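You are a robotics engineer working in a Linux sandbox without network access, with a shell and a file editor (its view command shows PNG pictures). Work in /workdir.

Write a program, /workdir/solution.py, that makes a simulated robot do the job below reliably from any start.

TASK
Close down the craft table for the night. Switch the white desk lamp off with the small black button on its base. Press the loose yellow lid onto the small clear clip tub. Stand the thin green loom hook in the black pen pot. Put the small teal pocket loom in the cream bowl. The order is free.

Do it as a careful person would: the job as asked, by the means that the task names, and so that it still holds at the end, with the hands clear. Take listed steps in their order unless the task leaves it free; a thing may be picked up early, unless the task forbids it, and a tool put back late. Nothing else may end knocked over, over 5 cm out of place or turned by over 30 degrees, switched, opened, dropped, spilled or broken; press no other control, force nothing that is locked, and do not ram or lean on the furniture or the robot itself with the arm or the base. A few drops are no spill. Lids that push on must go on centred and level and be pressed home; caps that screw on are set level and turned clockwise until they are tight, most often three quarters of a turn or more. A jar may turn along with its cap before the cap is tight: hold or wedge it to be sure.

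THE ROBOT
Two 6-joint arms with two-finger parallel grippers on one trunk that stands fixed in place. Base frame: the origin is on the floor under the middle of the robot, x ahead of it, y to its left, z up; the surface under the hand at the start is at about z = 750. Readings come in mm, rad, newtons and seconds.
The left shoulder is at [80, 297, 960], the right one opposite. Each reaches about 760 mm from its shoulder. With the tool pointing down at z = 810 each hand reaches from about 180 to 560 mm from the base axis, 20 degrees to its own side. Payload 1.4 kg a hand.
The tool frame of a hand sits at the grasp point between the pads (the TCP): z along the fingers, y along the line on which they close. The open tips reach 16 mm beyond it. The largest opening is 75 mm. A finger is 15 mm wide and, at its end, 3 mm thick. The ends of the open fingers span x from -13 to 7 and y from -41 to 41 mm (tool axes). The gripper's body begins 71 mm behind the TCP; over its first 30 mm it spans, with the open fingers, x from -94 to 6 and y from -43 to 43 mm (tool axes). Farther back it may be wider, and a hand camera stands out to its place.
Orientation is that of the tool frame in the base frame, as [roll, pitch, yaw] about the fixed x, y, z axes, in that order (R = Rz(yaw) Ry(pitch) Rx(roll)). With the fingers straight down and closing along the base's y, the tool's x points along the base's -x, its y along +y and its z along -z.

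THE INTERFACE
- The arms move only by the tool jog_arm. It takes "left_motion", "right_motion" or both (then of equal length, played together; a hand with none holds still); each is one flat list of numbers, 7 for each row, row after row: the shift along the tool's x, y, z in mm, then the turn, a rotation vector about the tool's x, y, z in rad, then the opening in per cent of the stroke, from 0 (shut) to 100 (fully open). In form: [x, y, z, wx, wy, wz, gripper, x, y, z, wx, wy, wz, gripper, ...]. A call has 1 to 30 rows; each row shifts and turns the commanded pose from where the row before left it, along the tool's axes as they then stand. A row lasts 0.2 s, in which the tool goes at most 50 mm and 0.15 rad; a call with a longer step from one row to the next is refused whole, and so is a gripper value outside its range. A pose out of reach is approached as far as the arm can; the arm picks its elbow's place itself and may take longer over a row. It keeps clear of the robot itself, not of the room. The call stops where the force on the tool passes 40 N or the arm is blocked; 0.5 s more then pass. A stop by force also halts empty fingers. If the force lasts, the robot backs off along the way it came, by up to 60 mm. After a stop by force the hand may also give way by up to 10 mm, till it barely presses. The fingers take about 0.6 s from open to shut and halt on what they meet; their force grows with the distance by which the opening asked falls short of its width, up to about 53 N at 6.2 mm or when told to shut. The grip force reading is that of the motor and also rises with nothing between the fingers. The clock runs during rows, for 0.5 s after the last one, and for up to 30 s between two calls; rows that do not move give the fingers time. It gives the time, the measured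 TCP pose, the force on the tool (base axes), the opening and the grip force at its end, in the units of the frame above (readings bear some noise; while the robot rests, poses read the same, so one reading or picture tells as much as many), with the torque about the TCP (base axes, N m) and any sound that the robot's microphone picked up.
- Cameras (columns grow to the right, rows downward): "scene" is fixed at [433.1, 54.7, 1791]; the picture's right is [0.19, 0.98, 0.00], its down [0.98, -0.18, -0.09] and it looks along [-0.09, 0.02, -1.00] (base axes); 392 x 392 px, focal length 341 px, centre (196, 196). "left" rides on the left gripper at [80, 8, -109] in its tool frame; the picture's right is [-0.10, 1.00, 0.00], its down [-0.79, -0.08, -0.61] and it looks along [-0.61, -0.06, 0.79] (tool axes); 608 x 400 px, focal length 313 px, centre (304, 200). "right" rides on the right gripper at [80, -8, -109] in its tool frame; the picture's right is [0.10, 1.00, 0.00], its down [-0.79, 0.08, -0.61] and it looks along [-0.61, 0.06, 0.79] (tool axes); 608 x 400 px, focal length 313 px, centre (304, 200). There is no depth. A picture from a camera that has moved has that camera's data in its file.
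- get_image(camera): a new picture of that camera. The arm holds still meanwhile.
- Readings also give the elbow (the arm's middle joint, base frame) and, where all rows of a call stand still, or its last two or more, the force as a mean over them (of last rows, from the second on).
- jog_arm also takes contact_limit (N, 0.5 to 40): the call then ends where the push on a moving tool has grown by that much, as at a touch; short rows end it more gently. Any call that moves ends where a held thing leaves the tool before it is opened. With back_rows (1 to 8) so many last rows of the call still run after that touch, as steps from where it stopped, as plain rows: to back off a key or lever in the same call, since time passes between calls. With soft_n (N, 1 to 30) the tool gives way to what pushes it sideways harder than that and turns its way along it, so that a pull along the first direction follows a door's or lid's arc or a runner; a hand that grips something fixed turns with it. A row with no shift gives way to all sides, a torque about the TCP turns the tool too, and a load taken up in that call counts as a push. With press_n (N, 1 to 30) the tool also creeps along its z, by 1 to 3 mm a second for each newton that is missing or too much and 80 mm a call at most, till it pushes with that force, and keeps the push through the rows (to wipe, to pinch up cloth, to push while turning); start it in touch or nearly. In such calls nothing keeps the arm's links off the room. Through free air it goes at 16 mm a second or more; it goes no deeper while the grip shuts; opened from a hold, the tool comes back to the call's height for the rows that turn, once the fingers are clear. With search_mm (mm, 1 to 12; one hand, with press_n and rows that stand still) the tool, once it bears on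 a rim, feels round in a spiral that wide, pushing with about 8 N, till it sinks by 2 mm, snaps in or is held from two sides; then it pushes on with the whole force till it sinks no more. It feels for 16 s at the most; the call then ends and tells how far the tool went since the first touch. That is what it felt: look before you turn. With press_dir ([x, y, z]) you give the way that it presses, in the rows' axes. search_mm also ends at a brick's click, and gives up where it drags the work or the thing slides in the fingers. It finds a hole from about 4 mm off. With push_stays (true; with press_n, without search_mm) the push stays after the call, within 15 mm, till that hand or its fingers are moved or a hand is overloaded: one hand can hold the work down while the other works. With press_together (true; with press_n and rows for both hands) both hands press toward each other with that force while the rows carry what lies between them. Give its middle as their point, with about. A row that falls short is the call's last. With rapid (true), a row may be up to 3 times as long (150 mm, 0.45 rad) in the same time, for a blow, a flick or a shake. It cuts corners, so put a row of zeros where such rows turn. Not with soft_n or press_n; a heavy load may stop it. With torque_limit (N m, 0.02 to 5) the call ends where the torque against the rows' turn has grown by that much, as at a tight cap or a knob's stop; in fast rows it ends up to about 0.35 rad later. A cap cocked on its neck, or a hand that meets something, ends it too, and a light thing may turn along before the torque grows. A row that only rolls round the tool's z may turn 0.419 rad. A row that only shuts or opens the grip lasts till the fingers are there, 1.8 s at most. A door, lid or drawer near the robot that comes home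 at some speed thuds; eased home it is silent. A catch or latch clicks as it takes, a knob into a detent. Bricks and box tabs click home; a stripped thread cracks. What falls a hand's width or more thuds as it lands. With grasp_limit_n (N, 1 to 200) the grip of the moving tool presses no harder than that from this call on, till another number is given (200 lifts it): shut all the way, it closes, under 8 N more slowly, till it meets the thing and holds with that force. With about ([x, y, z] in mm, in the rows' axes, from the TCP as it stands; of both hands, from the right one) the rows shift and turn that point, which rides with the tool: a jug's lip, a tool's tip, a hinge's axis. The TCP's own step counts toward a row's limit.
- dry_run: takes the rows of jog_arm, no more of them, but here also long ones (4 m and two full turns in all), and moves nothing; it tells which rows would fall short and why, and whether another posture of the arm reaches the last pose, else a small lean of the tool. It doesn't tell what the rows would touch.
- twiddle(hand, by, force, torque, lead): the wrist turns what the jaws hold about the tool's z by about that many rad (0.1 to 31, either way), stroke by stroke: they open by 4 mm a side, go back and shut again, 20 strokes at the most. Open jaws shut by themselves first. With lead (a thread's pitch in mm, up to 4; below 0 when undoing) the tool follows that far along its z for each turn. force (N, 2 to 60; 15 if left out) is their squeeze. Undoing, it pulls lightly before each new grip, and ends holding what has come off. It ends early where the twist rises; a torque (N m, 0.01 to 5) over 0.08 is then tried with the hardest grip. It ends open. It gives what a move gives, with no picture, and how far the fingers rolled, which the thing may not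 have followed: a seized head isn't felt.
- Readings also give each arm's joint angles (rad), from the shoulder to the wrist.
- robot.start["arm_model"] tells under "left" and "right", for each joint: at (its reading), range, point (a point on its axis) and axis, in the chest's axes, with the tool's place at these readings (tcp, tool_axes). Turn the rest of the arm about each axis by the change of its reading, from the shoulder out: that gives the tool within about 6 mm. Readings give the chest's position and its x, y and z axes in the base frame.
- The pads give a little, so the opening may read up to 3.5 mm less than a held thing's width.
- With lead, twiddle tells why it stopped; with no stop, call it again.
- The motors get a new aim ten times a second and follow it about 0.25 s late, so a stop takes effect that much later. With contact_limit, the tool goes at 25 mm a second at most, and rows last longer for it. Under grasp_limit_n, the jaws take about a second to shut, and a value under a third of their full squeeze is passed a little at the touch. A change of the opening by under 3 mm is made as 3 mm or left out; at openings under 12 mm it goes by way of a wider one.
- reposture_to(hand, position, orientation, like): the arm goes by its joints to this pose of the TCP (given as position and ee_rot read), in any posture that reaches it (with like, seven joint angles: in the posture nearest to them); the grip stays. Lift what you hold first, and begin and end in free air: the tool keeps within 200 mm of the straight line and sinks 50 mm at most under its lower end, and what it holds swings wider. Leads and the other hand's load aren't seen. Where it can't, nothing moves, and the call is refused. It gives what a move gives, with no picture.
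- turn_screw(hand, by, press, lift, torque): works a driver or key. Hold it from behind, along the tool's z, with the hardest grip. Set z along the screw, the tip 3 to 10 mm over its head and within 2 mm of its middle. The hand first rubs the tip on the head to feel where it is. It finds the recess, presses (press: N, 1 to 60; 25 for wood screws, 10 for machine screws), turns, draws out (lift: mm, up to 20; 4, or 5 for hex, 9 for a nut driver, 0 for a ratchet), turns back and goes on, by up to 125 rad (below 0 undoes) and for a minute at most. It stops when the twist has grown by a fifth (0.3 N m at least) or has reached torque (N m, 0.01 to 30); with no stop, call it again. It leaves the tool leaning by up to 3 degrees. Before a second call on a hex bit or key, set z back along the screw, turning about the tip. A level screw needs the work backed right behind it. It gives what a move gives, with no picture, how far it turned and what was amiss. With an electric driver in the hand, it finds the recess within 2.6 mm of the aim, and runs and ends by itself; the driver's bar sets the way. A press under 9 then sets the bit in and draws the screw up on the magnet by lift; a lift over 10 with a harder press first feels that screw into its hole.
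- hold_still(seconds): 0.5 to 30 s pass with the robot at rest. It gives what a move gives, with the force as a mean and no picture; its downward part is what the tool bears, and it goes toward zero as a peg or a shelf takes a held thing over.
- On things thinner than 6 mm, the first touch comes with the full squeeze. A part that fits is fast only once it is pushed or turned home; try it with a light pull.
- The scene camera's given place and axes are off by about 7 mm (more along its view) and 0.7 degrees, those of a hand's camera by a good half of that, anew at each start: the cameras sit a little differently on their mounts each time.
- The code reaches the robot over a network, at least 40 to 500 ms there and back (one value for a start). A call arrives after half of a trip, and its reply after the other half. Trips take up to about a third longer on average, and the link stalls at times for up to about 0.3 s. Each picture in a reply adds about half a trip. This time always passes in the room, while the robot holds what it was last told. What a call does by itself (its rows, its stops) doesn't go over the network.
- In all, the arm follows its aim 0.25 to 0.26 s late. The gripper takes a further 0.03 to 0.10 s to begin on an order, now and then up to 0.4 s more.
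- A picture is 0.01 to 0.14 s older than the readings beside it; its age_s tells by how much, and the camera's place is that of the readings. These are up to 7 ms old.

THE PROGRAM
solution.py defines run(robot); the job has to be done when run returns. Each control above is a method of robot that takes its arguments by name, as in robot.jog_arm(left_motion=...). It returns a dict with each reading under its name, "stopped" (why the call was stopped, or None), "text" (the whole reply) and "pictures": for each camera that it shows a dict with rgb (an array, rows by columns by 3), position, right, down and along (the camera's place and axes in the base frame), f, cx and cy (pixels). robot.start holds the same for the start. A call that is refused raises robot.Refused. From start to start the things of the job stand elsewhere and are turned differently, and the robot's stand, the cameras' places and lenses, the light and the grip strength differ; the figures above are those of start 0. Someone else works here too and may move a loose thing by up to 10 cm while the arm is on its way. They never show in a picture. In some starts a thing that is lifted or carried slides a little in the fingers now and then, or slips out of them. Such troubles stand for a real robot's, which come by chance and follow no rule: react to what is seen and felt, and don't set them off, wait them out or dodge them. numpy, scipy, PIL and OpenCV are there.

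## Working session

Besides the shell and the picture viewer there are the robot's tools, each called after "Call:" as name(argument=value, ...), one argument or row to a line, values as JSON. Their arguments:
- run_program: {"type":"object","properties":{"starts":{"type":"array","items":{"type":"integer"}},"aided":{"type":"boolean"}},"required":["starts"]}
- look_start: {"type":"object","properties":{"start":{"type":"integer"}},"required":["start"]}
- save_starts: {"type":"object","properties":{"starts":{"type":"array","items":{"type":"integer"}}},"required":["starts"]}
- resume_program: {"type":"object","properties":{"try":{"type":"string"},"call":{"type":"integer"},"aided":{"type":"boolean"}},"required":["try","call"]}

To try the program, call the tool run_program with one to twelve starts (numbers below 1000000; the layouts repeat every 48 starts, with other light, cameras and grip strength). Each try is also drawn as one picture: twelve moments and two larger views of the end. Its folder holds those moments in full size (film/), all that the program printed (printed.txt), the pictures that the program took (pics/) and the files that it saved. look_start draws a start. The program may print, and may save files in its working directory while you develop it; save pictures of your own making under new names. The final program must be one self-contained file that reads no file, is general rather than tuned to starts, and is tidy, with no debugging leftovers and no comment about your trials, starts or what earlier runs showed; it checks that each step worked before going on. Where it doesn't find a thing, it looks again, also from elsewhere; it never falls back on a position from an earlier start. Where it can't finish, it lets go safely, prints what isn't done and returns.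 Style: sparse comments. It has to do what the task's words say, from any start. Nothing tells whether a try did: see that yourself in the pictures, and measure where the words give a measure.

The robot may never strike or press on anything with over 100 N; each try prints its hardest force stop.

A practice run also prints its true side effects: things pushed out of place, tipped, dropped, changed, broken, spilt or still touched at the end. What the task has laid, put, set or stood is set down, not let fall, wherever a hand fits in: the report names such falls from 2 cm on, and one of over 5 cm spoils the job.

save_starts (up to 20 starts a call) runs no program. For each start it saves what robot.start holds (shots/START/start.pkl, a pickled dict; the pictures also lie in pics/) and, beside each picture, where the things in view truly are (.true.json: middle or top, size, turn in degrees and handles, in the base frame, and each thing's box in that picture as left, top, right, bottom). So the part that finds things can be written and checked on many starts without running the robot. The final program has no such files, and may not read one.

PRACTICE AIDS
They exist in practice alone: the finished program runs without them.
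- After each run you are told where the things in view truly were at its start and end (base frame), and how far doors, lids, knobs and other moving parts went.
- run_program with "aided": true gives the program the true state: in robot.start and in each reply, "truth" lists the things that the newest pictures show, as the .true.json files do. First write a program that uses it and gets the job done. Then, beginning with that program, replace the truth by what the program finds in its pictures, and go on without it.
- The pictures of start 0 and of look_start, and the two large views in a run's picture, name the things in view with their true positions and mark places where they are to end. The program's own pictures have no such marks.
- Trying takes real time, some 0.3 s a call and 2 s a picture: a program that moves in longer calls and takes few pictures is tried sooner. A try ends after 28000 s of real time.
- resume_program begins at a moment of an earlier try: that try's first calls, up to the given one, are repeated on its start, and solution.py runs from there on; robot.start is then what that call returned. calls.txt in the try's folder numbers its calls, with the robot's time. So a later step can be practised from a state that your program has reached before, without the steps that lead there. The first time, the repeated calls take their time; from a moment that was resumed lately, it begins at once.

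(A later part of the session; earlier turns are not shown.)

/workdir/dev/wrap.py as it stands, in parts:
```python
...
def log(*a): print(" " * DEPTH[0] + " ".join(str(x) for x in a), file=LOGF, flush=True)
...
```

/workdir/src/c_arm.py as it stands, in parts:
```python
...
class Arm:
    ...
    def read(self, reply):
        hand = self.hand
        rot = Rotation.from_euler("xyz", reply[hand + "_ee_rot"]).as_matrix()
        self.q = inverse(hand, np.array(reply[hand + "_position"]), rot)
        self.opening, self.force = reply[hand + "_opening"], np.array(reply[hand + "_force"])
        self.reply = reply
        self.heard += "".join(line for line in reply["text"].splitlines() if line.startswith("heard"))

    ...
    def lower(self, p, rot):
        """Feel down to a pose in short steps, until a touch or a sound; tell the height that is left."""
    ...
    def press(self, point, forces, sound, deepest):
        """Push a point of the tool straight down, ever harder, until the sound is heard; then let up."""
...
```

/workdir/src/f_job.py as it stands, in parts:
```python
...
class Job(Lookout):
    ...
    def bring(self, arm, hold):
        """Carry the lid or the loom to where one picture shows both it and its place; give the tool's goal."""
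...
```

```bash
cd /workdir && cat > dev/lidp.py <<'EOF'
import sys,glob,re
for d in sorted(sum([glob.glob('/workdir/runs/%s*'%p) for p in sys.argv[1:]],[])):
    try: L=open(d+'/log.txt').read().split('\n')
    except: continue
    out=[];inside=False;mode=None;tub=None;tilt=''
    for i,l in enumerate(L):
        if l.startswith('close_tub'): inside=True
        elif l and not l.startswith(' '): inside=False
        if not inside: continue
        if l.startswith(' bring('): tilt=re.search(r'Hold\((.*)\)\)',l).group(1)
        if l.startswith('  => [['): goal=[float(x) for x in re.search(r'\[\[(.*?)\]',l).group(1).split()]
        if l.startswith(' lower('):
            aim=[float(x) for x in re.search(r'\[(.*?)\]',l).group(1).split()]; pts=[]
            j=i+1
            while L[j].startswith('  mv'):
                pts.append([float(x) for x in re.search(r'\[(.*?)\]',L[j]).group(1).split()]); j+=1
            h=float(L[j].split()[1])-4
            s=' '.join('%.1f,%.1f,%.1f'%tuple(p[k]-goal[k] for k in range(3)) for p in pts[1:7:2])
            out.append('   goal %.0f %.0f aim %.1f,%.1f h %.1f | %s'%(goal[0],goal[1],aim[0]-goal[0],aim[1]-goal[1],h,s))
        if l.startswith(' press(') and '[]' not in l:
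            j=i+1; pts=[]
            while L[j].startswith('  mv'):
                pts.append([float(x) for x in re.search(r'\[(.*?)\]',L[j]).group(1).split()]); j+=1
            out[-1]+=' || P '+' '.join('%.1f,%.1f,%.1f'%tuple(p[k]-goal[k] for k in range(3)) for p in pts[-2:])+' n%d '%len(pts)+L[j].split()[1]
    print(d.split('/')[-1],tilt); print('\n'.join(out))
EOF
python dev/lidp.py 029
```

```text
029_start0 lid [-1.2  0.  18.1] tilt 20
   goal 404 216 aim -1.2,0.3 h 0.2 | -1.0,0.8,6.9 -0.3,-0.4,5.2 0.9,-0.1,3.8 || P -3.5,1.1,-2.8 -0.6,0.6,-0.1 n5 True
029_start2 lid [-2.3  0.  16. ] tilt 20
   goal 468 185 aim -1.1,0.3 h 5.1 | -1.7,1.1,7.8 -1.4,0.2,6.1 2.2,-0.5,5.4
   goal 471 184 aim -2.5,0.7 h 4.7 | -2.0,0.4,6.9 -1.6,-0.1,5.6 -0.9,0.6,5.0
   goal 473 183 aim 0.4,-0.1 h 5.1 | 1.4,0.4,8.1 1.4,0.3,6.5 1.2,-0.5,6.0
   goal 473 182 aim -1.2,0.3 h 5.3 | -0.8,0.6,7.1 -0.0,-0.7,6.3 -0.3,-0.8,5.7 || P -3.0,4.0,-0.7 -1.8,4.4,1.0 n3 True
029_start22 lid [-3.   0.  16.7] tilt 20
   goal 352 317 aim -1.2,-0.1 h 0.8 | -1.6,-0.5,6.3 1.2,0.5,5.5 -1.8,-0.7,1.6 || P -3.1,-0.7,-0.8 -1.4,-1.1,0.4 n4 True
029_start30 lid [-3.  0. 17.] tilt 28
   goal 479 299 aim -1.2,0.0 h 5.6 | -1.4,0.7,7.2 1.6,-0.3,6.2 1.5,0.2,6.0
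   goal 480 299 aim -2.6,0.0 h 5.3 | -2.8,0.8,7.5 -0.3,-0.3,5.9 -0.5,0.2,5.9
   goal 482 299 aim 0.4,0.0 h 6.1 | 0.0,0.0,7.2 2.8,0.4,6.6 2.7,-0.2,6.1
   goal 484 299 aim -1.2,0.0 h 5.5 | -0.6,-0.3,6.8 1.1,-0.2,6.1 1.8,0.0,5.8 || P -3.1,-0.2,0.1 -1.0,0.3,1.0 n4 True
029_start32 lid [-1.4  0.  18.2] tilt 20
   goal 400 273 aim -1.2,0.1 h 0.2 | 0.1,0.0,7.9 -1.0,0.0,5.8 -1.3,-0.2,1.4 || P -3.6,-0.1,-2.9 -0.7,-0.8,-0.2 n5 True
029_start34 lid [-2.5  0.  16.8] tilt 20
   goal 436 249 aim -1.2,0.2 h 1.5 | -0.7,1.0,7.2 -2.3,0.1,2.1 -1.6,-0.2,2.0 || P -3.4,0.2,-0.8 -1.2,-0.6,1.5 n4 True
```

```bash
cd /workdir && cat src/e_plan.py
```

```text
# ---------------------------------------------------------------- planning

# A thing's pose and a hold are both (position, axes); the hold is the tool's pose in the thing's frame.
LID_SEAT, BOWL_FLOOR = 773.3, 765.0
YAWS = np.arange(0, 360, 15) * DEG
BODIES = {"lid": np.c_[circle(27, 5, 12), np.full(12, 6.0)],
          "loom": np.array([[x, y, 7, 7.0] for x in (-24, -8, 8, 24) for y in (-10, 10)]),
          "hook": np.array([[x, 0, HOOK_RADIUS, 4.0] for x in range(2, 127, 12)])}


def grid(*ranges):
    return np.array(list(itertools.product(*ranges))).T


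class Hold:
    """One way to pinch a thing that lies on the table."""

    def __init__(self, kind, along, yaw, tilt, width, opening, cost=0.0, aside=0.0):
        self.kind, self.along, self.width, self.opening, self.aside = kind, along, width, opening, aside
        self.cost = cost + 0.15 * (tilt / 45) ** 2
        self.rot = aim(yaw * DEG, tilt * DEG)
        self.p = np.array([along, 0, 0]) - self.rot @ [tilt / 11, 0, 11.5]
        self.p[2] = 0.3 - (SHUT_TIP @ self.rot[2]).min()
        self.as_picked = self.p, self.rot

    def tool(self, p, rot):
        return p + rot @ self.p, rot @ self.rot

    def shut_at(self, tool, p, rot):
        """Note where the tool stood as it shut on a thing at this pose; the fingers centre it between them."""
        miss, closing = (tool - p) @ rot - self.p, self.rot[:, 1]
        self.p = self.p + miss - (miss @ closing) * closing
        self.as_picked = self.p, self.rot

    def slide(self, shift, twist):
        """Take it that the thing has moved by this, in its own axes, since it was picked up."""
        back = exp_rot(twist).T
        self.p, self.rot = back @ (self.as_picked[0] - shift), back @ self.as_picked[1]

    def load(self):
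        """The thing's balls in the tool frame."""
        return placed(BODIES[self.kind], -self.p @ self.rot, self.rot.T)


def holds(kind):
    tilts = (-30, -16, 0, 10, 20, 28, 36, 42, 47)
    if kind == "lid":
        return [Hold(kind, 0, 0, tilt, 66, 75) for tilt in tilts]
    if kind == "loom":
        ways = (0, 0, 34, 56, 0), (-18, 0, 34, 56, 0.4), (0, 90, 62, 75, 0.6)
        return [Hold(kind, along, yaw, tilt, *rest) for along, yaw, *rest in ways for tilt in tilts]
    at_butt = [Hold(kind, 8, yaw, tilt, 6, 26) for yaw, tilt in ((180, -33), (180, -26), (0, 45))]
    plain = [Hold(kind, along, yaw, tilt, 6.5, 26, along / 200) for along, yaw, tilt in
             itertools.product((30, 56, 74), (0, 180), (-20, 0, 20, 36))]
    # Where there is no room on one side, the closing fingers draw the hook to the other.
    drawn = [Hold(kind, along, yaw, tilt, 6.5, 66, 1.5, aside) for along, yaw, tilt, aside in
             itertools.product((20, 56, 80), (0, 180), (0, 25), (-22, 22))]
    return at_butt + plain + drawn


def lying(hold, pose):
    """Poses that a thing on the table may have once the fingers have shut on it, each with a cost."""
    spins = {"lid": YAWS, "hook": np.zeros(1), "loom": np.array([0, 180, 14, -14, 194, 166]) * DEG}[hold.kind]
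    rot = turn(2, pose[2] + spins)
    return at_height(pose, TABLE) + hold.aside * rot[..., 1], rot, 3 * np.abs(np.sin(spins)) * (hold.kind == "loom")


def goals(kind, where):
    """Poses in which a thing may be let go at its place, each with a cost."""
    if kind == "lid":
        return np.tile(at_height(where["tub"], LID_SEAT), (len(YAWS), 1)), turn(2, YAWS), np.zeros(len(YAWS))
    if kind == "loom":
        yaw, short, fall, pitch = grid(YAWS, (0, 6, 12), (0, 8, 16, 24, 34), (0, 10 * DEG))
        rot = turn(2, yaw) @ turn(1, -pitch)
        p = at_height(where["bowl"], BOWL_FLOOR) - short[:, None] * rot[..., 0] + (fall + short / 2)[:, None] * UP
        return p, rot, short / 12 + (fall / 12) ** 2 + 5 * pitch
    yaw, fall, lean = grid(np.arange(0, 360, 10) * DEG, (3, 8, 13, 20, 32), np.array([0, 4, 7]) * DEG)
    rot = turn(2, yaw) @ turn(1, np.pi / 2 - lean)
    centre, marker = where["pot"][:2], where["pot"][2:4]
    # The hook's lower part goes down the gap across from the marker.
    gap = at_height(centre + 7 * unit(centre - marker), POT_FLOOR + 35) + fall[:, None] * UP
    return gap - rot @ [HOOK_LENGTH - 35, 0, HOOK_RADIUS], rot, (fall / 14) ** 2 + 3 * lean


def pencil_balls(pose, bottom=866):
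    return np.array([[*pose[:2] + (eraser - pose[:2]) * (z - 560) / 361, z, 5]
                     for eraser in (pose[4:6], pose[6:]) for z in np.arange(922, bottom, -7)])


def pen_balls(pose):
    """The marker, and the ring in which the pens lean."""
    ring = np.r_[circle(35, 890, 28), circle(33, 876, 20)] + at_height(pose, 0)
    return np.r_[[[*pose[2:4], z, 11] for z in (868, 881)], np.c_[ring, np.full(len(ring), 6.0)]]


def lamp_balls(pose):
    balls = np.array([[-120, 188, 1085, 100], [-99, 156, 1190, 70], [-40, 60, 1110, 55], [27, -36, 1020, 60],
                      [15, -20, 930, 45], [8, -10, 860, 35], [0, 0, 795, 27]], float)
    return placed(balls, at_height(middle("lamp", pose), 0), turn(2, pose[2]))


def chest_posts(pose):
    """The chest of drawers beyond the table's end, on the side of the lamp's shade, and what stands on it."""
    posts = np.array([[x, 460, 0, 100, 865] for x in (-180, -100, -20, 60)] + [[-55, 560, 0, 100, 990]], float)
    return np.c_[middle("lamp", pose) + (posts[:, :3] @ turn(2, pose[2]).T)[:, :2], posts[:, 3:]]


class Planner:
    """Chooses arms and holds that are in reach and clear of the other things."""

    HOME = {"lid": "tub", "loom": "bowl", "hook": "pot"}

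    def __init__(self, room, where):
        self.room, self.where, self.tried = room, where, []

    def rate(self, arm, p, rot, cost, way_in, without, opening, every=False, reserve=1.0):
        """Costs of tool poses that are reached over the given offsets; infinite where they won't do."""
        q = arm.joints(p + way_in, rot)
        near_limit = np.maximum(0, 0.3 - np.minimum(q - LOW, HIGH - q)).sum(axis=-1).max(axis=0)
        stretched = np.maximum(0, 0.9 - q[..., 2]).max(axis=0)
        cost = cost + 3 * near_limit + 2 * stretched + 0.05 * norm(q[0, :, 4:] - [np.pi / 2, 0]) ** 2
        usable = np.flatnonzero(in_range(q, 0.042 + 0.018 * reserve).all(axis=0) & (stretched < 0.65 - 0.15 * reserve))
        usable, result = usable[np.argsort(cost[usable])], np.full(len(p), np.inf)
        for first in range(0, len(usable), 24):
            group = usable[first:first + 24]
            if not every and cost[group[0]] > result.min():
                break
            gap = self.room.clearance(arm, q[:, group], ("arm", "clutter", *without), opening, EMPTY).min(axis=0)
            result[group] = np.where(gap > 2 * reserve, cost[group] + 5 / np.clip(gap, 2, 12) - 5 / 12, np.inf)
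        return result

    def on_table(self, arm, hold, poses, every=False):
        p, rot = hold.tool(*poses[:2])
        way_in = np.array([0 * p, 25 * UP + 0 * p, 12 * UP - 55 * rot[..., 2]])
        return self.rate(arm, p, rot, poses[2] + hold.cost, way_in, [hold.kind], hold.opening, every)

    def at_home(self, arm, hold, like=None, reserve=1.0):
        """Cost and tool pose of the best way to bring a held thing to its place, if possible turned like this."""
        *poses, cost = goals(hold.kind, self.where)
        p, rot = hold.tool(*poses)
        if like is not None:
            cost = cost + 8 * norm(log_rot(rot @ like.T))
        way_in = np.array([0, 30, 145 if hold.kind == "hook" else 45])[:, None, None] * UP
        without, opening = [hold.kind, self.HOME[hold.kind]], min(hold.width + 10, STROKE)
        cost = self.rate(arm, p, rot, cost, way_in, without, opening, reserve=reserve)
        return cost.min(), p[cost.argmin()], rot[cost.argmin()]

    def fetch(self, kind, spots):
        """Arm, hold and choice of its lying poses, and a pose on the table if the thing has to go there first."""
        ways = [(arm, hold) for arm in self.room.arms.values() for hold in holds(kind)]
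        picks = [self.on_table(arm, hold, lying(hold, self.where[kind])) for arm, hold in ways]
        first = np.array([costs.min() + self.tried.count((kind, i)) for i, costs in enumerate(picks)])
        last = np.array([self.at_home(arm, hold)[0] for arm, hold in ways])
        best, cost, stop = (first + last).argmin(), (first + last).min(), None
        if cost > 3 and spots is not None and len(spots):
            p = np.repeat(spots, 12, axis=0)
            stops = p, turn(2, np.tile(YAWS[::2], len(spots))), norm(p[:, :2] - self.where[kind][:2]) / 800
            if kind == "hook":
                stops = p - HOOK_LENGTH / 2 * stops[1][..., 0], *stops[1:]
            useful = (first <= np.sort(first)[7]) & (first < np.inf) | (last <= np.sort(last)[7]) & (last < np.inf)
            between = np.array([self.on_table(arm, hold, stops, True) if use else np.full(len(p), np.inf)
                                for (arm, hold), use in zip(ways, useful)])
            there, onward = first[:, None] + between, last[:, None] + between
            total = 0.5 * there.min(axis=0) + onward.min(axis=0) + 1
            if total.min() < cost:
                i = total.argmin()
                best, cost, stop = there[:, i].argmin(), total[i], (stops[0][i], stops[1][i])
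        if cost == np.inf:
            raise Trouble(f"the {kind} cannot be brought to its place")
        self.tried.append((kind, best))
        return *ways[best], picks[best].argmin(), stop

    def poke(self, spot, without):
        """Arm, tool pose and touching point of the shut fingers for a push down on a spot."""
        found = []
        for arm in self.room.arms.values():
            yaw, tilt, roll = grid(range(-30, 31, 15), range(0, 76, 5), (0, -45, 45, -90, 90, -110, 110)) * DEG
            rot = aim(bearing(spot - shoulder(arm.hand)) + yaw, tilt, roll)
            lowest = np.exp(-rot[:, 2] @ SHUT_TIP.T)
            point = lowest @ SHUT_TIP / lowest.sum(axis=1, keepdims=True)
            p = spot - apply(rot, point)
            way_in = np.array([0 * p, 12 * UP - 55 * rot[..., 2]])
            cost = 0.5 * tilt ** 2 + np.abs(yaw) + 0.2 * np.abs(roll) + 0.3 * np.abs(np.sin(2 * roll))
            cost = self.rate(arm, p, rot, cost, way_in, without, 0)
            found.append((cost.min(), arm, p[cost.argmin()], rot[cost.argmin()], point[cost.argmin()]))
        cost, *best = min(found, key=lambda entry: entry[0])
        if cost == np.inf:
            raise Trouble("the spot to press is out of reach")
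        return best
```

```bash
cd /workdir; ls runs | tr '\n' ' '
```

```text
003_start0 004_start0 004_start12 004_start23 005_start0 006_start0 007_start0 008_start0 008_start17 008_start18 008_start19 008_start22 008_start24 008_start33 008_start4 008_start7 008_start9 009_start0 010_start1 010_start2 010_start3 010_start4 010_start7 010_start9 011_start1 011_start4 012_start3 013_start1 013_start10 013_start3 013_start4 013_start5 013_start6 013_start8 013_start9 014_start8 015_start11 015_start12 015_start17 015_start18 015_start19 015_start7 016_start12 017_start13 017_start14 017_start15 017_start16 017_start20 017_start21 017_start23 017_start24 018_start25 018_start26 018_start27 018_start28 018_start29 018_start31 018_start33 018_start35 019_start27 020_start27 021_start27 022_start27 023_start27 024_start35 025_start35 026_start16 026_start31 026_start33 026_start35 026_start7 026_start8 027_start14 027_start16 027_start31 027_start35 027_start7 028_start7 029_start0 029_start2 029_start22 029_start30 029_start32 029_start34 
```

```bash
cd /workdir && cat src/d_see.py
```

```text
# ---------------------------------------------------------------- finding things

HUES = {"lid": (19, 36), "loom": (74, 96), "hook": (46, 68)}
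# Round things: radius and height of the bright line at the rim, and how well it must show.
RIMS = {"tub": (28.4, 779.0, 0.33), "bowl": (50.7, 786.0, 0.42), "lamp": (82.0, 765.0, 0.2)}
TABLE_BOX = np.array([100.0, -640, 960, 600])
HOOK_LENGTH, HOOK_RADIUS = 128.0, 3.3
BUTTON_TOP, BUTTON_OUT = 775.0, 53.5
POT_FLOOR, MARKER_TOP, PENCIL_TOP, PENCILS_APART = 754.0, 889.0, 925.0, 86.0


def circle(radius, z, count=48):
    angles = np.linspace(0, 2 * np.pi, count, endpoint=False)
    return np.c_[radius * np.cos(angles), radius * np.sin(angles), np.full(count, z)]


SHAPES = {"lid": np.r_[circle(31.8, 0.9), circle(32.1, 7.7), circle(31.3, 8.8)],
          "loom": np.concatenate([circle(r, z, 12) + [x, y, 0] for x in (-26.4, 26.4) for y in (-12.5, 12.5)
                                  for r, z in ((4.2, 2.5), (4.2, 5.9), (3.0, 7.4))]),
          "button": np.r_[circle(7.0, -5, 20), circle(7.0, -0.7, 20), circle(6.2, 0, 20)]}


def hued(view, kind, leeway=0):
    """Saturation wherever the picture has a thing's hue."""
    hue, saturation, value = cv2.split(cv2.cvtColor(cv2.GaussianBlur(view.rgb, (0, 0), 0.6), cv2.COLOR_RGB2HSV))
    low, high = HUES[kind]
    return saturation * ((hue >= low - leeway) & (hue <= high + leeway) & (value > 25) & (view.free > 0))


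def reddish(view):
    r, g, b = np.moveaxis(blur(view.rgb, 0.6), 2, 0)
    return np.clip(10 * (r - g - 1.5 * np.abs(g - b)) / (r + 15) - 0.5, 0, 1)


def darkish(view):
    gray = view.rgb.mean(axis=2)
    return np.clip(1.6 - 2 * gray / np.median(gray[view.free > 0]), 0, 1)


def gaudy(view):
    return np.ptp(view.rgb, axis=2) > 0.3 * view.rgb.max(axis=2) + 8


def coloured(view, kind):
    """Masks of the patches that have a thing's colour, with their sheen and glare, largest first."""
    saturation, green = hued(view, kind), view.rgb[..., 1]
    _, labels, stats, _ = cv2.connectedComponentsWithStats((saturation > 50).astype(np.uint8))
    for label in 1 + np.argsort(-stats[1:, 4])[:5]:
        patch = labels == label
        level = np.percentile(saturation[patch], 70)
        if stats[label, 4] >= 30 and level > 68:
            patch &= saturation > 0.5 * level
            corners = cv2.convexHull(np.argwhere(patch)[:, ::-1].astype(np.int32))
            hull = cv2.fillConvexPoly(np.zeros_like(view.free), corners, 1) & view.free
            near = cv2.dilate(hull, np.ones((13, 13), np.uint8)) > 0
            sheen = near & (hued(view, kind, 6) > max(0.33 * level, 50)) & (green > 1.15 * np.median(green[patch]))
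            yield patch | sheen | (hull > 0) & (green > 235)


def table_top(view, box, places):
    """Where a top view has the colour that prevails between these places on the table."""
    soft = blur(view.rgb, 1.0)
    colour = soft / (soft.sum(axis=2, keepdims=True) + 30)
    between = [at_height(a + t * (b - a), TABLE) for a, b in itertools.combinations(places, 2) for t in (0.3, 0.5, 0.7)]
    usual = np.median(sample(colour, view.project(np.array(between))), axis=0)
    apart, valid, _ = view.from_above(norm(colour - usual), box, 1.0)
    return valid & (apart < 0.04)


def uncut(view, width):
    return cv2.erode(view.free, np.ones((width, width), np.uint8), borderValue=0, borderType=cv2.BORDER_CONSTANT) > 0


def rim_points(view, patch):
    """The patch's outline, less the parts where something cuts it off."""
    hull = cv2.convexHull(np.argwhere(patch)[:, ::-1].astype(np.int32))
    outline = max(cv2.findContours(patch.astype(np.uint8), cv2.RETR_EXTERNAL, cv2.CHAIN_APPROX_NONE)[0], key=len)[:, 0]
    outline = outline[uncut(view, 5)[outline[:, 1], outline[:, 0]]].astype(float)
    return outline[beyond(outline, hull[:, 0].astype(float)) > -2.5] if len(hull) > 2 else outline[:0]


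def beyond(pixels, corners):
    """How far each pixel lies outside the convex hull of corners."""
    hull = corners[cv2.convexHull(corners.astype(np.float32), returnPoints=False)[:, 0]]
    normals = unit((np.roll(hull, -1, axis=0) - hull) @ [[0, -1], [1, 0]] + 1e-12)
    return (pixels @ normals.T - (hull * normals).sum(axis=1)).max(axis=1)


def fit_outline(view, patch, shape, guess, spread):
    """The parameters at which the solid shape(parameters) looks like the patch, with a weight; or None."""
    points = rim_points(view, patch)
    if len(points) < 20:
        return None

    def misfit(x):
        return np.r_[beyond(points, view.project(shape(guess + x[1:] * spread))) - 0.2 * x[0], x]

    fit = least_squares(misfit, np.zeros(len(guess) + 1), loss="soft_l1", f_scale=0.7, max_nfev=30)
    found = guess + fit.x[1:] * spread
    hull = cv2.convexHull(np.round(np.clip(view.project(shape(found)), -3000, 3000)).astype(np.int32))
    seen = cv2.fillConvexPoly(np.zeros_like(view.free), hull, 1) & view.free > 0
    area = max(cv2.contourArea(hull), 1)
    share, overlap = seen.sum() / area, (seen & patch).sum() / (seen | patch).sum()
    error = np.percentile(np.abs(fit.fun[:len(points)]), 70)
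    good = overlap > 0.7 and share > 0.3 and error < 0.6 + 0.012 * np.sqrt(area) and abs(fit.x[0]) < 8
    return (found, min(share, 1) ** 3 * area) if good else None


def spot_flat(view, kind, z=TABLE):
    """Sightings (x, y, heading, weight) of the lid or the loom lying at height z."""
    for patch in coloured(view, kind):
        spots = view.on_plane(np.argwhere(patch)[:, ::-1], z + 6)[:, :2]
        (x, y), (a, b), angle = cv2.minAreaRect(spots.astype(np.float32))
        if not 25 < max(a, b) < 110 or min(a, b) < 15:
            continue
        angle = angle * DEG + (a < b) * np.pi / 2
        fits = [fit_outline(view, patch, lambda p: SHAPES[kind] @ turn(2, p[2]).T + [p[0], p[1], z],
                            np.array([x, y, angle + extra]), np.array([30, 30, 1.0 * (kind == "loom")]))
                for extra in ([0, np.pi / 2] if kind == "loom" and max(a, b) < 58 else [0])]
        yield from ([*fit[0], fit[1]] for fit in fits if fit)


def rods(view, origin, normal):
    """Green rods as they would lie in a plane: their two ends, the thick one first, and which are cut off."""
    clear, chroma = uncut(view, 7), np.ptp(view.rgb, axis=2) / (view.rgb.max(axis=2) + 10.0)
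    for patch in coloured(view, "hook"):
        rays = view.rays(np.argwhere(patch)[:, ::-1])
        if np.abs(unit(rays) @ normal).min() < 0.25:
            continue
        points = view.place + rays * ((origin - view.place) @ normal / (rays @ normal))[:, None]
        weight = chroma[patch] * norm(points - view.place) ** 2
        middle = np.average(points, axis=0, weights=weight)
        axes = np.linalg.svd((points - middle) * np.sqrt(weight)[:, None], full_matrices=False)[2]
        along, across = axes[:2] @ (points - middle).T
        low, high = along.min(), along.max()
        if 35 < high - low < HOOK_LENGTH + 12 and 0.9 < across.std() < 4.5:
            thick_first = weight[along < low + 0.2 * (high - low)].sum() > weight[along > high - 0.2 * (high - low)].sum()
            cut = np.array([not clear[patch][end].all() for end in (along < low + 4, along > high - 4)])
            order = [0, 1] if thick_first else [1, 0]
            yield (middle + np.outer([low, high], axes[0]))[order], cut[order]


def spot_hook(view, near=None):
    """Sightings (x, y, heading, weight) of the hook's butt; its last known pose helps where only a part shows."""
    for ends, cut in rods(view, (TABLE + HOOK_RADIUS) * UP, UP):
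        length = norm(ends[1] - ends[0])
        if cut.any() or length < HOOK_LENGTH - 28:
            if near is None:
                continue
            if (ends[1] - ends[0]) @ heading(near[2]) < 0:
                ends, cut = ends[::-1], cut[::-1]
            way, known = unit(ends[1] - ends[0]), at_height(near, ends[0, 2])
            if cut[0] or norm(ends[0] - known) > 10:
                ends[0] += way * min((known - ends[0]) @ way, 0)
            if norm(ends[0] - known) > 10 or way @ heading(near[2]) < 0.98:
                continue
        yield [*ends[0, :2], bearing(ends[1] - ends[0]), (length * view.f / norm(ends[0] - view.place)) ** 2]


def consensus(sightings, period):
    """The mean of the best attested group of sightings, as (x, y, heading)."""
    if not sightings:
        return None
    sightings = np.array(sightings)
    close = cdist(sightings[:, :2], sightings[:, :2]) < 12
    group = sightings[close[(close @ sightings[:, 3] ** 0.25).argmax()]]
    mean = np.sum(group[:, 3] * np.exp(2j * np.pi * group[:, 2] / period))
    return np.r_[np.average(group[:, :2], axis=0, weights=group[:, 3]), np.angle(mean) * period / (2 * np.pi)]


def correlate(image, kernel):
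    return cv2.filter2D(image.astype(np.float32), -1, kernel.astype(np.float32), borderType=cv2.BORDER_CONSTANT)


def mean_map(views, feature, box, step, z):
    """Top view of a feature of the pictures, averaged over those that see each place."""
    total, weight = 0, 0
    for view in views:
        flat, valid, depth = view.from_above(feature(view).astype(np.float32), box, step, z)
        valid &= depth < 600
        total, weight = total + flat * valid, weight + valid
    return total / (weight + 0.3)


def ring_map(views, kind, box, step):
    """For each place in the box, how well a bright ring of the thing's size shows around it (1 at best)."""
    radius, z, _ = RIMS[kind]
    span = np.arange(-int(radius / step) - 4, int(radius / step) + 5)
    x, y = np.meshgrid(span, span)
    band = np.exp(-0.5 * ((np.hypot(x, y) - radius / step) / 0.8) ** 2)
    band, double = band / band.sum(), 2 * np.arctan2(y, x)
    total, weight = 0, 0
    for view in views:
        width = np.clip((view.place[2] - z) / view.f * 1.1, 0.7 * step, 3)
        flat, valid, depth = view.from_above(np.log(blur(view.rgb.mean(axis=2), 0.5) + 15), box, step, z)
        flat = blur(flat, width / step)
        xx, xy, yy = (cv2.Sobel(flat, -1, i, 2 - i) * (width / step) ** 2 / 4 for i in (2, 1, 0))
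        valid = cv2.erode((valid & (depth < 620)).astype(np.uint8), np.ones((5, 5), np.uint8))
        strength = valid / (np.sqrt(xx ** 2 + 2 * xy ** 2 + yy ** 2) + 0.004)
        score = -(correlate(0.25 * (xx + yy) * strength, band)
                  + correlate(0.75 * (xx - yy) * strength, band * np.cos(double))
                  + correlate(1.5 * xy * strength, band * np.sin(double)))
        trust = (300 / np.maximum(depth, 150)) ** 2
        total, weight = total + trust * score, weight + trust * correlate(valid, band)
    return total / (weight + 0.35) * np.clip(1 - 2 * blur(mean_map(views, gaudy, box, step, z), 10 / step), 0, 1) ** (kind == "tub")


def peaks(image, box, step, count, apart):
    """The highest tops of a top view, as (x, y, height)."""
    rest, found = image[1:-1, 1:-1].copy(), []
    for _ in range(count):
        j, i = np.array(np.unravel_index(rest.argmax(), rest.shape)) + 1
        shift = np.clip([vertex(*image[j, i - 1:i + 2]), vertex(*image[j - 1:j + 2, i])], -1, 1)
        found.append(np.r_[box[:2] + step * (shift + [i, j]), image[j, i]])
        cv2.circle(rest, (int(i - 1), int(j - 1)), int(apart / step), -9, -1)
    return found


def around(p, reach):
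    return np.r_[p[:2] - reach, p[:2] + reach]


def measure_ring(views, kind, near):
    box, step = around(near, RIMS[kind][0] + 40), RIMS[kind][0] / 56
    x, y, score = peaks(ring_map(views, kind, box, step), box, step, 1, 5)[0]
    return np.array([x, y, 0.0]) if score > RIMS[kind][2] else None


def measure_pot(views, near):
    """The pot's middle, the red cap of its marker and the erasers of its two pencils, as x, y in a row."""
    box = around(near, 85)
    cap = peaks(blur(mean_map(views, reddish, box, 1, MARKER_TOP - 2), 5), box, 1, 1, 5)[0]
    tips = peaks(blur(mean_map(views, reddish, box, 1, PENCIL_TOP - 4), 2.5), box, 1, 12, 10)
    score, a, b = max(((a[2] * b[2] * np.exp(-((norm(a[:2] - b[:2]) - PENCILS_APART) / 14) ** 2
                                              - ((norm((a + b)[:2] / 2 - cap[:2]) - 16) / 12) ** 2), a, b)
                       for a, b in itertools.combinations(tips, 2)), key=lambda pair: pair[0])
    return np.r_[(a + b)[:2] / 2, cap[:2], a[:2], b[:2]] if cap[2] > 0.5 and score > 0.15 else None


def dark_spot(view):
    gray = blur(view.rgb.mean(axis=2), 0.6)
    return np.clip(2 - 3 * gray / (cv2.morphologyEx(gray, cv2.MORPH_CLOSE, np.ones((45, 45), np.uint8)) + 1), 0, 1)


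def measure_lamp(views, near):
    """The button's place and the heading from it to the middle of the lamp's base."""
    base = measure_ring(views, "lamp", near)
    if base is None:
        return None
    box = around(base, 70)
    spots = blur(mean_map(views, dark_spot, box, 1, BUTTON_TOP - 2), 4)
    spots = spots - blur(spots, 10)
    spots[np.abs(np.hypot(*(np.indices(spots.shape) - 70)) - BUTTON_OUT) > 9] = 0
    button = peaks(spots, box, 1, 1, 5)[0]
    return np.r_[button[:2], bearing(base - button)] if button[2] > 0.15 else None


def measure_button(view, near):
    count, labels, stats, centres = cv2.connectedComponentsWithStats(((dark_spot(view) > 0.5) & (view.free > 0)).astype(np.uint8))
    spots = view.on_plane(centres, BUTTON_TOP - 2)[:, :2]
    for label in np.flatnonzero((norm(spots - near[:2]) < 25) & (stats[:, 4] > 40) & (stats[:, 4] < 2500)):
        fit = fit_outline(view, labels == label, lambda p: SHAPES["button"] + [*p, BUTTON_TOP], spots[label], np.full(2, 20))
        if fit:
            return np.r_[fit[0], near[2]]
    return None


def measure(views, kind, near, known=None):
    """A thing's pose from pictures of the place near, or None."""
    if kind == "hook":
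        return consensus([seen for view in views for seen in spot_hook(view, known)], 2 * np.pi)
    if kind in HUES:
        return consensus([seen for view in views for seen in spot_flat(view, kind)], np.pi)
    if kind == "pot":
        return measure_pot(views, near)
    return measure_lamp(views, near) if kind == "lamp" else measure_ring(views, kind, near)


def middle(kind, pose):
    return pose[:2] + {"hook": HOOK_LENGTH / 2, "lamp": BUTTON_OUT}.get(kind, 0) * heading(pose[2])[:2]


def hints(views, kind, box=TABLE_BOX):
    """Places where a thing may be, the likeliest first."""
    step, first = 1.5, []
    if kind in HUES:
        pose = measure(views, kind, None)
        first = [] if pose is None else [middle(kind, pose)]
        image, least = blur(mean_map(views, lambda view: hued(view, kind) > 80, box, step, TABLE + 6), 12), 0.03
    elif kind == "pot":
        image = blur(mean_map(views, reddish, box, step, MARKER_TOP - 2), 3) * blur(mean_map(views, darkish, box, step, 800), 10)
        least = 0.15
    else:
        image, least = ring_map(views, kind, box, step), 0.45 * RIMS[kind][2]
    return first + [top[:2] for top in peaks(image, box, step, 3, 50) if top[2] > least]
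```

```bash
cd /workdir && cat > dev/lidq.py <<'EOF'
import sys,glob,re
for d in sorted(glob.glob('/workdir/runs/0[12]*')):
    if d.split('/')[-1]<'013': continue
    try: L=open(d+'/log.txt').read().split('\n')
    except: continue
    out=[]
    for i,l in enumerate(L):
        if l.strip().startswith('press(') and 'snap' in l and '[], snap' not in l:
            k=i-1
            while not L[k].strip().startswith('mv'): k-=1
            g=lambda s:[float(x) for x in re.search(r'\[(.*?)\]',s).group(1).split()]
            p0=g(L[k]); h=L[i-1].split()[1] if '=>' in L[i-1] else '?'
            j=i+1; pts=[]
            while L[j].strip().startswith('mv'): pts.append(g(L[j])); j+=1
            out.append('h%s n%d dz %s dxy %.1f,%.1f %s'%(h,len(pts),' '.join('%.1f'%(p[2]-p0[2]) for p in pts),pts[-1][0]-p0[0],pts[-1][1]-p0[1],L[j].split()[1][:1] if '=>' in L[j] else 'X'))
    if out: print(d.split('/')[-1],' | '.join(out))
EOF
python dev/lidq.py
```

```text
013_start1 h4.35 n3 dz -0.4 -1.6 -0.9 dxy -0.2,0.3 T
013_start10 h3.79 n4 dz -1.2 -2.2 -5.0 -1.6 dxy 0.2,-2.3 T
013_start3 h4.24 n4 dz -0.3 -0.8 -2.1 -1.0 dxy 0.0,0.2 T
013_start4 h8.27 n3 dz -5.1 -7.9 -5.1 dxy -2.4,1.1 T
013_start5 h5.07 n3 dz -0.4 -2.4 -1.3 dxy -0.8,-1.0 T
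013_start6 h3.74 n4 dz -0.3 -1.3 -2.7 -1.0 dxy -0.5,-0.6 T
013_start8 h3.22 n3 dz -2.1 -3.7 -1.0 dxy 1.4,2.1 T
013_start9 h9.12 n6 dz -0.7 -2.1 -3.6 -5.0 -8.0 -6.4 dxy 1.7,1.3 T
015_start11 h4.80 n4 dz -0.5 -0.9 -2.4 -1.1 dxy -0.4,0.1 T
015_start12 h7.19 n4 dz -0.5 -1.6 -8.5 -6.7 dxy -3.8,-0.5 T
015_start17 h8.74 n3 dz -0.9 -5.8 -4.9 dxy -3.7,-1.0 T
015_start18 h2.75 n4 dz -2.1 -3.0 -4.7 -1.6 dxy 0.4,-0.3 T
015_start19 h3.74 n4 dz -1.5 -3.1 -6.0 -1.9 dxy 0.2,0.3 T
015_start7 h6.04 n2 dz -1.8 -2.4 dxy -0.9,2.9 F | h3.47 n3 dz -2.2 -4.3 -2.0 dxy -3.1,-1.0 T
017_start13 h4.38 n4 dz -0.8 -1.8 -3.6 -1.6 dxy -0.2,-1.1 T
017_start14 h8.17 n4 dz -1.6 -3.3 -8.0 -5.9 dxy -4.6,3.2 T
017_start15 h4.70 n4 dz -0.4 -0.9 -2.4 -1.4 dxy 0.7,0.3 T
017_start16 h8.97 n4 dz -0.3 -4.8 -7.0 -5.2 dxy -7.0,-1.1 T
017_start20 h5.09 n3 dz -0.6 -2.2 -1.3 dxy -0.6,-1.0 T
017_start21 h3.56 n3 dz -1.3 -3.5 -1.4 dxy -0.2,-0.4 T
017_start23 h4.16 n4 dz -1.4 -3.0 -5.7 -2.0 dxy -0.2,0.4 T
017_start24 h5.58 n4 dz -1.2 -2.5 -4.0 -2.5 dxy -0.3,-0.4 T
018_start25 h5.34 n4 dz -0.3 -0.7 -2.5 -0.5 dxy -1.2,-1.8 T
018_start26 h4.46 n4 dz -0.5 -1.7 -3.5 -1.5 dxy -0.3,-0.4 T
018_start27 h5.48 n3 dz -0.6 -2.6 -1.2 dxy -0.3,-0.7 T
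018_start28 h4.71 n4 dz -1.2 -2.2 -4.3 -1.5 dxy -0.4,-0.5 T
018_start29 h4.34 n4 dz -0.7 -1.4 -3.8 -1.5 dxy 0.0,-0.8 T
018_start31 h3.12 n4 dz -0.3 -0.9 -2.3 -0.8 dxy -0.1,-0.9 T
018_start33 h8.71 n3 dz -2.2 -5.1 -3.0 dxy -3.8,0.7 F | h6.09 n2 dz -3.2 0.9 dxy 1.1,-2.5 F | h3.80 n2 dz -3.0 0.2 dxy 1.3,-1.6 F | h3.72 n2 dz -2.9 2.9 dxy 6.2,-2.2 F | h3.87 n3 dz -2.0 -6.1 1.2 dxy 0.8,-1.5 T
018_start35 h8.15 n3 dz -1.0 -3.9 -4.3 dxy 4.2,-0.3 F | h1.39 n2 dz -1.5 -1.5 dxy 0.0,0.0 F | h8.30 n3 dz -1.1 -2.3 -0.1 dxy 1.4,0.5 F | h10.07 n4 dz -1.5 -3.3 -12.4 -10.1 dxy -6.6,2.7 T
026_start16 h1.38 n4 dz -0.7 -1.0 -2.3 -1.4 dxy -0.9,0.6 T
026_start31 h4.87 n7 dz -0.3 -1.1 -1.6 -3.2 -5.9 -10.8 -4.3 dxy -1.4,2.5 F | h-0.17 n5 dz -0.4 -1.0 -1.4 -2.6 -1.2 dxy -1.1,0.1 T
026_start33 h-1.07 n2 dz -3.5 2.4 dxy 3.4,-0.2 F | h0.45 n3 dz -2.5 -6.4 0.8 dxy 2.0,1.2 F | h-0.29 n3 dz -3.6 -5.7 -1.3 dxy 0.6,-0.5 T
026_start35 h0.14 n4 dz -0.7 -1.9 -3.1 -1.7 dxy 1.3,1.6 T
026_start7 h0.45 n3 dz -2.6 -4.7 2.3 dxy 4.0,1.5 F | h1.43 n3 dz -3.0 -5.2 1.3 dxy 2.1,-0.5 F | h-0.13 n3 dz -1.7 -3.6 0.2 dxy 2.4,2.3 T
026_start8 h-0.17 n3 dz -2.4 -4.7 -2.0 dxy -1.2,0.0 T
029_start0 h4.18 n5 dz -0.5 -1.3 -2.3 -4.0 -1.3 dxy -0.6,-0.1 T
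029_start2 h9.26 n3 dz -1.3 -7.3 -5.6 dxy -4.3,3.1 T
029_start22 h4.83 n4 dz -0.5 -1.2 -2.5 -1.3 dxy -0.5,-1.0 T
029_start30 h9.54 n4 dz -0.5 -4.5 -5.8 -4.9 dxy -4.9,-1.5 T
029_start32 h4.25 n5 dz -0.6 -1.6 -2.2 -4.1 -1.5 dxy -0.6,-0.5 T
029_start34 h5.47 n4 dz -1.0 -1.9 -3.7 -1.4 dxy -1.1,-1.0 T
```

```bash
cd /workdir && cat dev/x_c.py; cat dev/ld.py dev/rt.py; tail -22 dev/wrap.py; grep -h "CENT" runs/027*/log.txt runs/027*/printed.txt | cut -c1-200 | head -20
```

```text
def _run(robot):
    job = Job(robot); job.begin()
    def truth(n): return np.array([t for t in robot.last["truth"] if t["name"] == n][0]["centre"])
    for i in range(4):
        try:
            job.planner.tried.clear()
            job.find("tub"); t1 = job.where["tub"][:2].copy(); arm, hold = job.fetch("lid")
            p, rot = job.bring(arm, hold); out = unit(at_height(p - shoulder(arm.hand), 0)); B = np.array([out, np.cross(UP, out), UP])
            arm.shift(p + 22 * UP, rot, 12); v = job.picture(arm)
            true = truth("lid") - truth("clip tub"); here, axes = arm.pose()
            lid = here + axes @ (-hold.p @ hold.rot); belief = lid + [0, 0, 4.75] - at_height(job.where["tub"], 765)
            t3 = measure(job.masked([v], "tub"), "tub", job.where["tub"])
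            print("tilt %.0f err" % np.degrees(np.arccos(-rot[2, 2])), B @ (true - belief), "tub first", B[:2, :2] @ (t1 - job.where["tub"][:2]), "last", t3 is not None and B[:2, :2] @ (t3[:2] - job.where["tub"][:2]))
            job.recover()
        except Trouble as e: print(e); job.recover()
import sys,pickle,time,glob,os
for f in sorted(glob.glob('/workdir/src/[a-f]_*.py')): exec(compile(open(f).read(),f,'exec'))
sys.path.insert(0,'/workdir/dev');from mont import mont
np.set_printoptions(precision=1,suppress=True,linewidth=190)
def load(run):
    D=pickle.load(open(run+'/log.pkl','rb'));S=Survey(D['start'])
    for h in HANDS: S.models[h].__dict__.update(D['models'][h])
    for d in D['views']:
        v=View.__new__(View);v.__dict__.update(d);S.views.append(v)
    S.ties=D['ties'];return S,D
RUNS=['runs/008_start%d'%s for s in (0,4,7,9,17,18,19,22,24,33)]
def crop(v,p,half=70,k=2,gamma=1):
    c=v.project(p);im=cv2.getRectSubPix(v.rgb,(2*half,2*half),tuple(map(float,c)));im=(255*(im/255.)**gamma).astype(np.uint8)
    return cv2.resize(im[...,::-1],None,fx=k,fy=k,interpolation=cv2.INTER_CUBIC)
def pics(run):
    D=pickle.load(open(run+'/log.pkl','rb'));V=[]
    for d in D['views']:
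        v=View.__new__(View);v.__dict__.update(d);V.append(v)
    return V,D
def sheet(V,idx,sc=.6,cols=4,gamma=.75,out='dev/m.png'):
    ims=[]
    for i in idx:
        im=cv2.resize((255*(V[i].rgb/255.)**gamma).astype(np.uint8)[...,::-1].copy(),None,fx=sc,fy=sc,interpolation=cv2.INTER_AREA);cv2.putText(im,str(i),(3,16),0,.6,(0,0,255),2);ims.append(im)
    cv2.imwrite(out,mont(ims,cols))
exec(open('dev/ld.py').read())
class Fake:
    def __init__(s,st): s.start=st
def job_of(run):
    D=pickle.load(open(run+'/log.pkl','rb')); J=Job(Fake(D['start']))
    for h in HANDS: J.arms[h].model.__dict__.update(D['models'][h])
    for k,p in D['where'].items(): J.note(k,p)
    for a in J.arms.values(): a.q=J.stance(a,200,18)
    return J,D
if __name__=='__main__':
  rng=np.random.default_rng(1); res=[]
  for run in sys.argv[1:]:
    J,D=job_of('runs/'+run); arm=J.arms['left']
    Q=[v['q'] for v in D['views'][16:] if v['hand']=='left' and not len(v['load'])]+[arm.q]
    Q=[q for q in Q if J.room.clearance(arm,q[None])[0]>2]
    for a,b in itertools.combinations(Q,2):
        arm.q=a; t=time.time()
        try:
            r=J.room.route(arm,b); P=forward('left',np.concatenate([np.linspace(x,y,10) for x,y in zip(r,r[1:])]))[0]
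            res.append((len(r),time.time()-t,norm(np.diff(P,axis=0)).sum()-norm(P[0]-P[-1])))
        except Trouble: res.append((0,time.time()-t,0))
  res=np.array(res); print(np.bincount(res[:,0].astype(int)),'time mean %.2f max %.1f'%(res[:,1].mean(),res[:,1].max()),'detour',np.percentile(res[res[:,0]>2,2],[50,90,100]))
def posed(r, h): return np.array(r[h + "_position"]), Rotation.from_euler("xyz", r[h + "_ee_rot"]).as_matrix()
class Counted:
    def __init__(self, robot): CMD.update({h: posed(robot.start, h) for h in HANDS}); self.robot, self.start = robot, robot.start; self.Refused = robot.Refused
    last = {}
    def __getattr__(self, n):
        f = getattr(self.robot, n)
        def g(*a, **k):
            NCALL[0] += 1; r = self.last = f(*a, **k)
            for h in HANDS:
                if h + "_motion" in k:
                    p, R = CMD[h]
                    for row in np.reshape(k[h + "_motion"], (-1, 7)): p, R = p + R @ row[:3], R @ exp_rot(row[3:6])
                    CMD[h] = (p, R) if not (r["stopped"] or "out of reach" in r["text"]) else posed(r, h)
            return r
        return g
_run = run
def run(robot):
    try: _run(Counted(robot))
    except Exception: log(traceback.format_exc()); print(traceback.format_exc()[-700:])
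    finally:
        j = JOB[0]
        pickle.dump(dict(moves=MOVES, start=robot.start, ties=j.survey.ties, views=[v.__dict__ for v in EXTRA], where=j.where, models={h: m.__dict__ for h, m in j.survey.models.items()}), open("log.pkl", "wb"))
```

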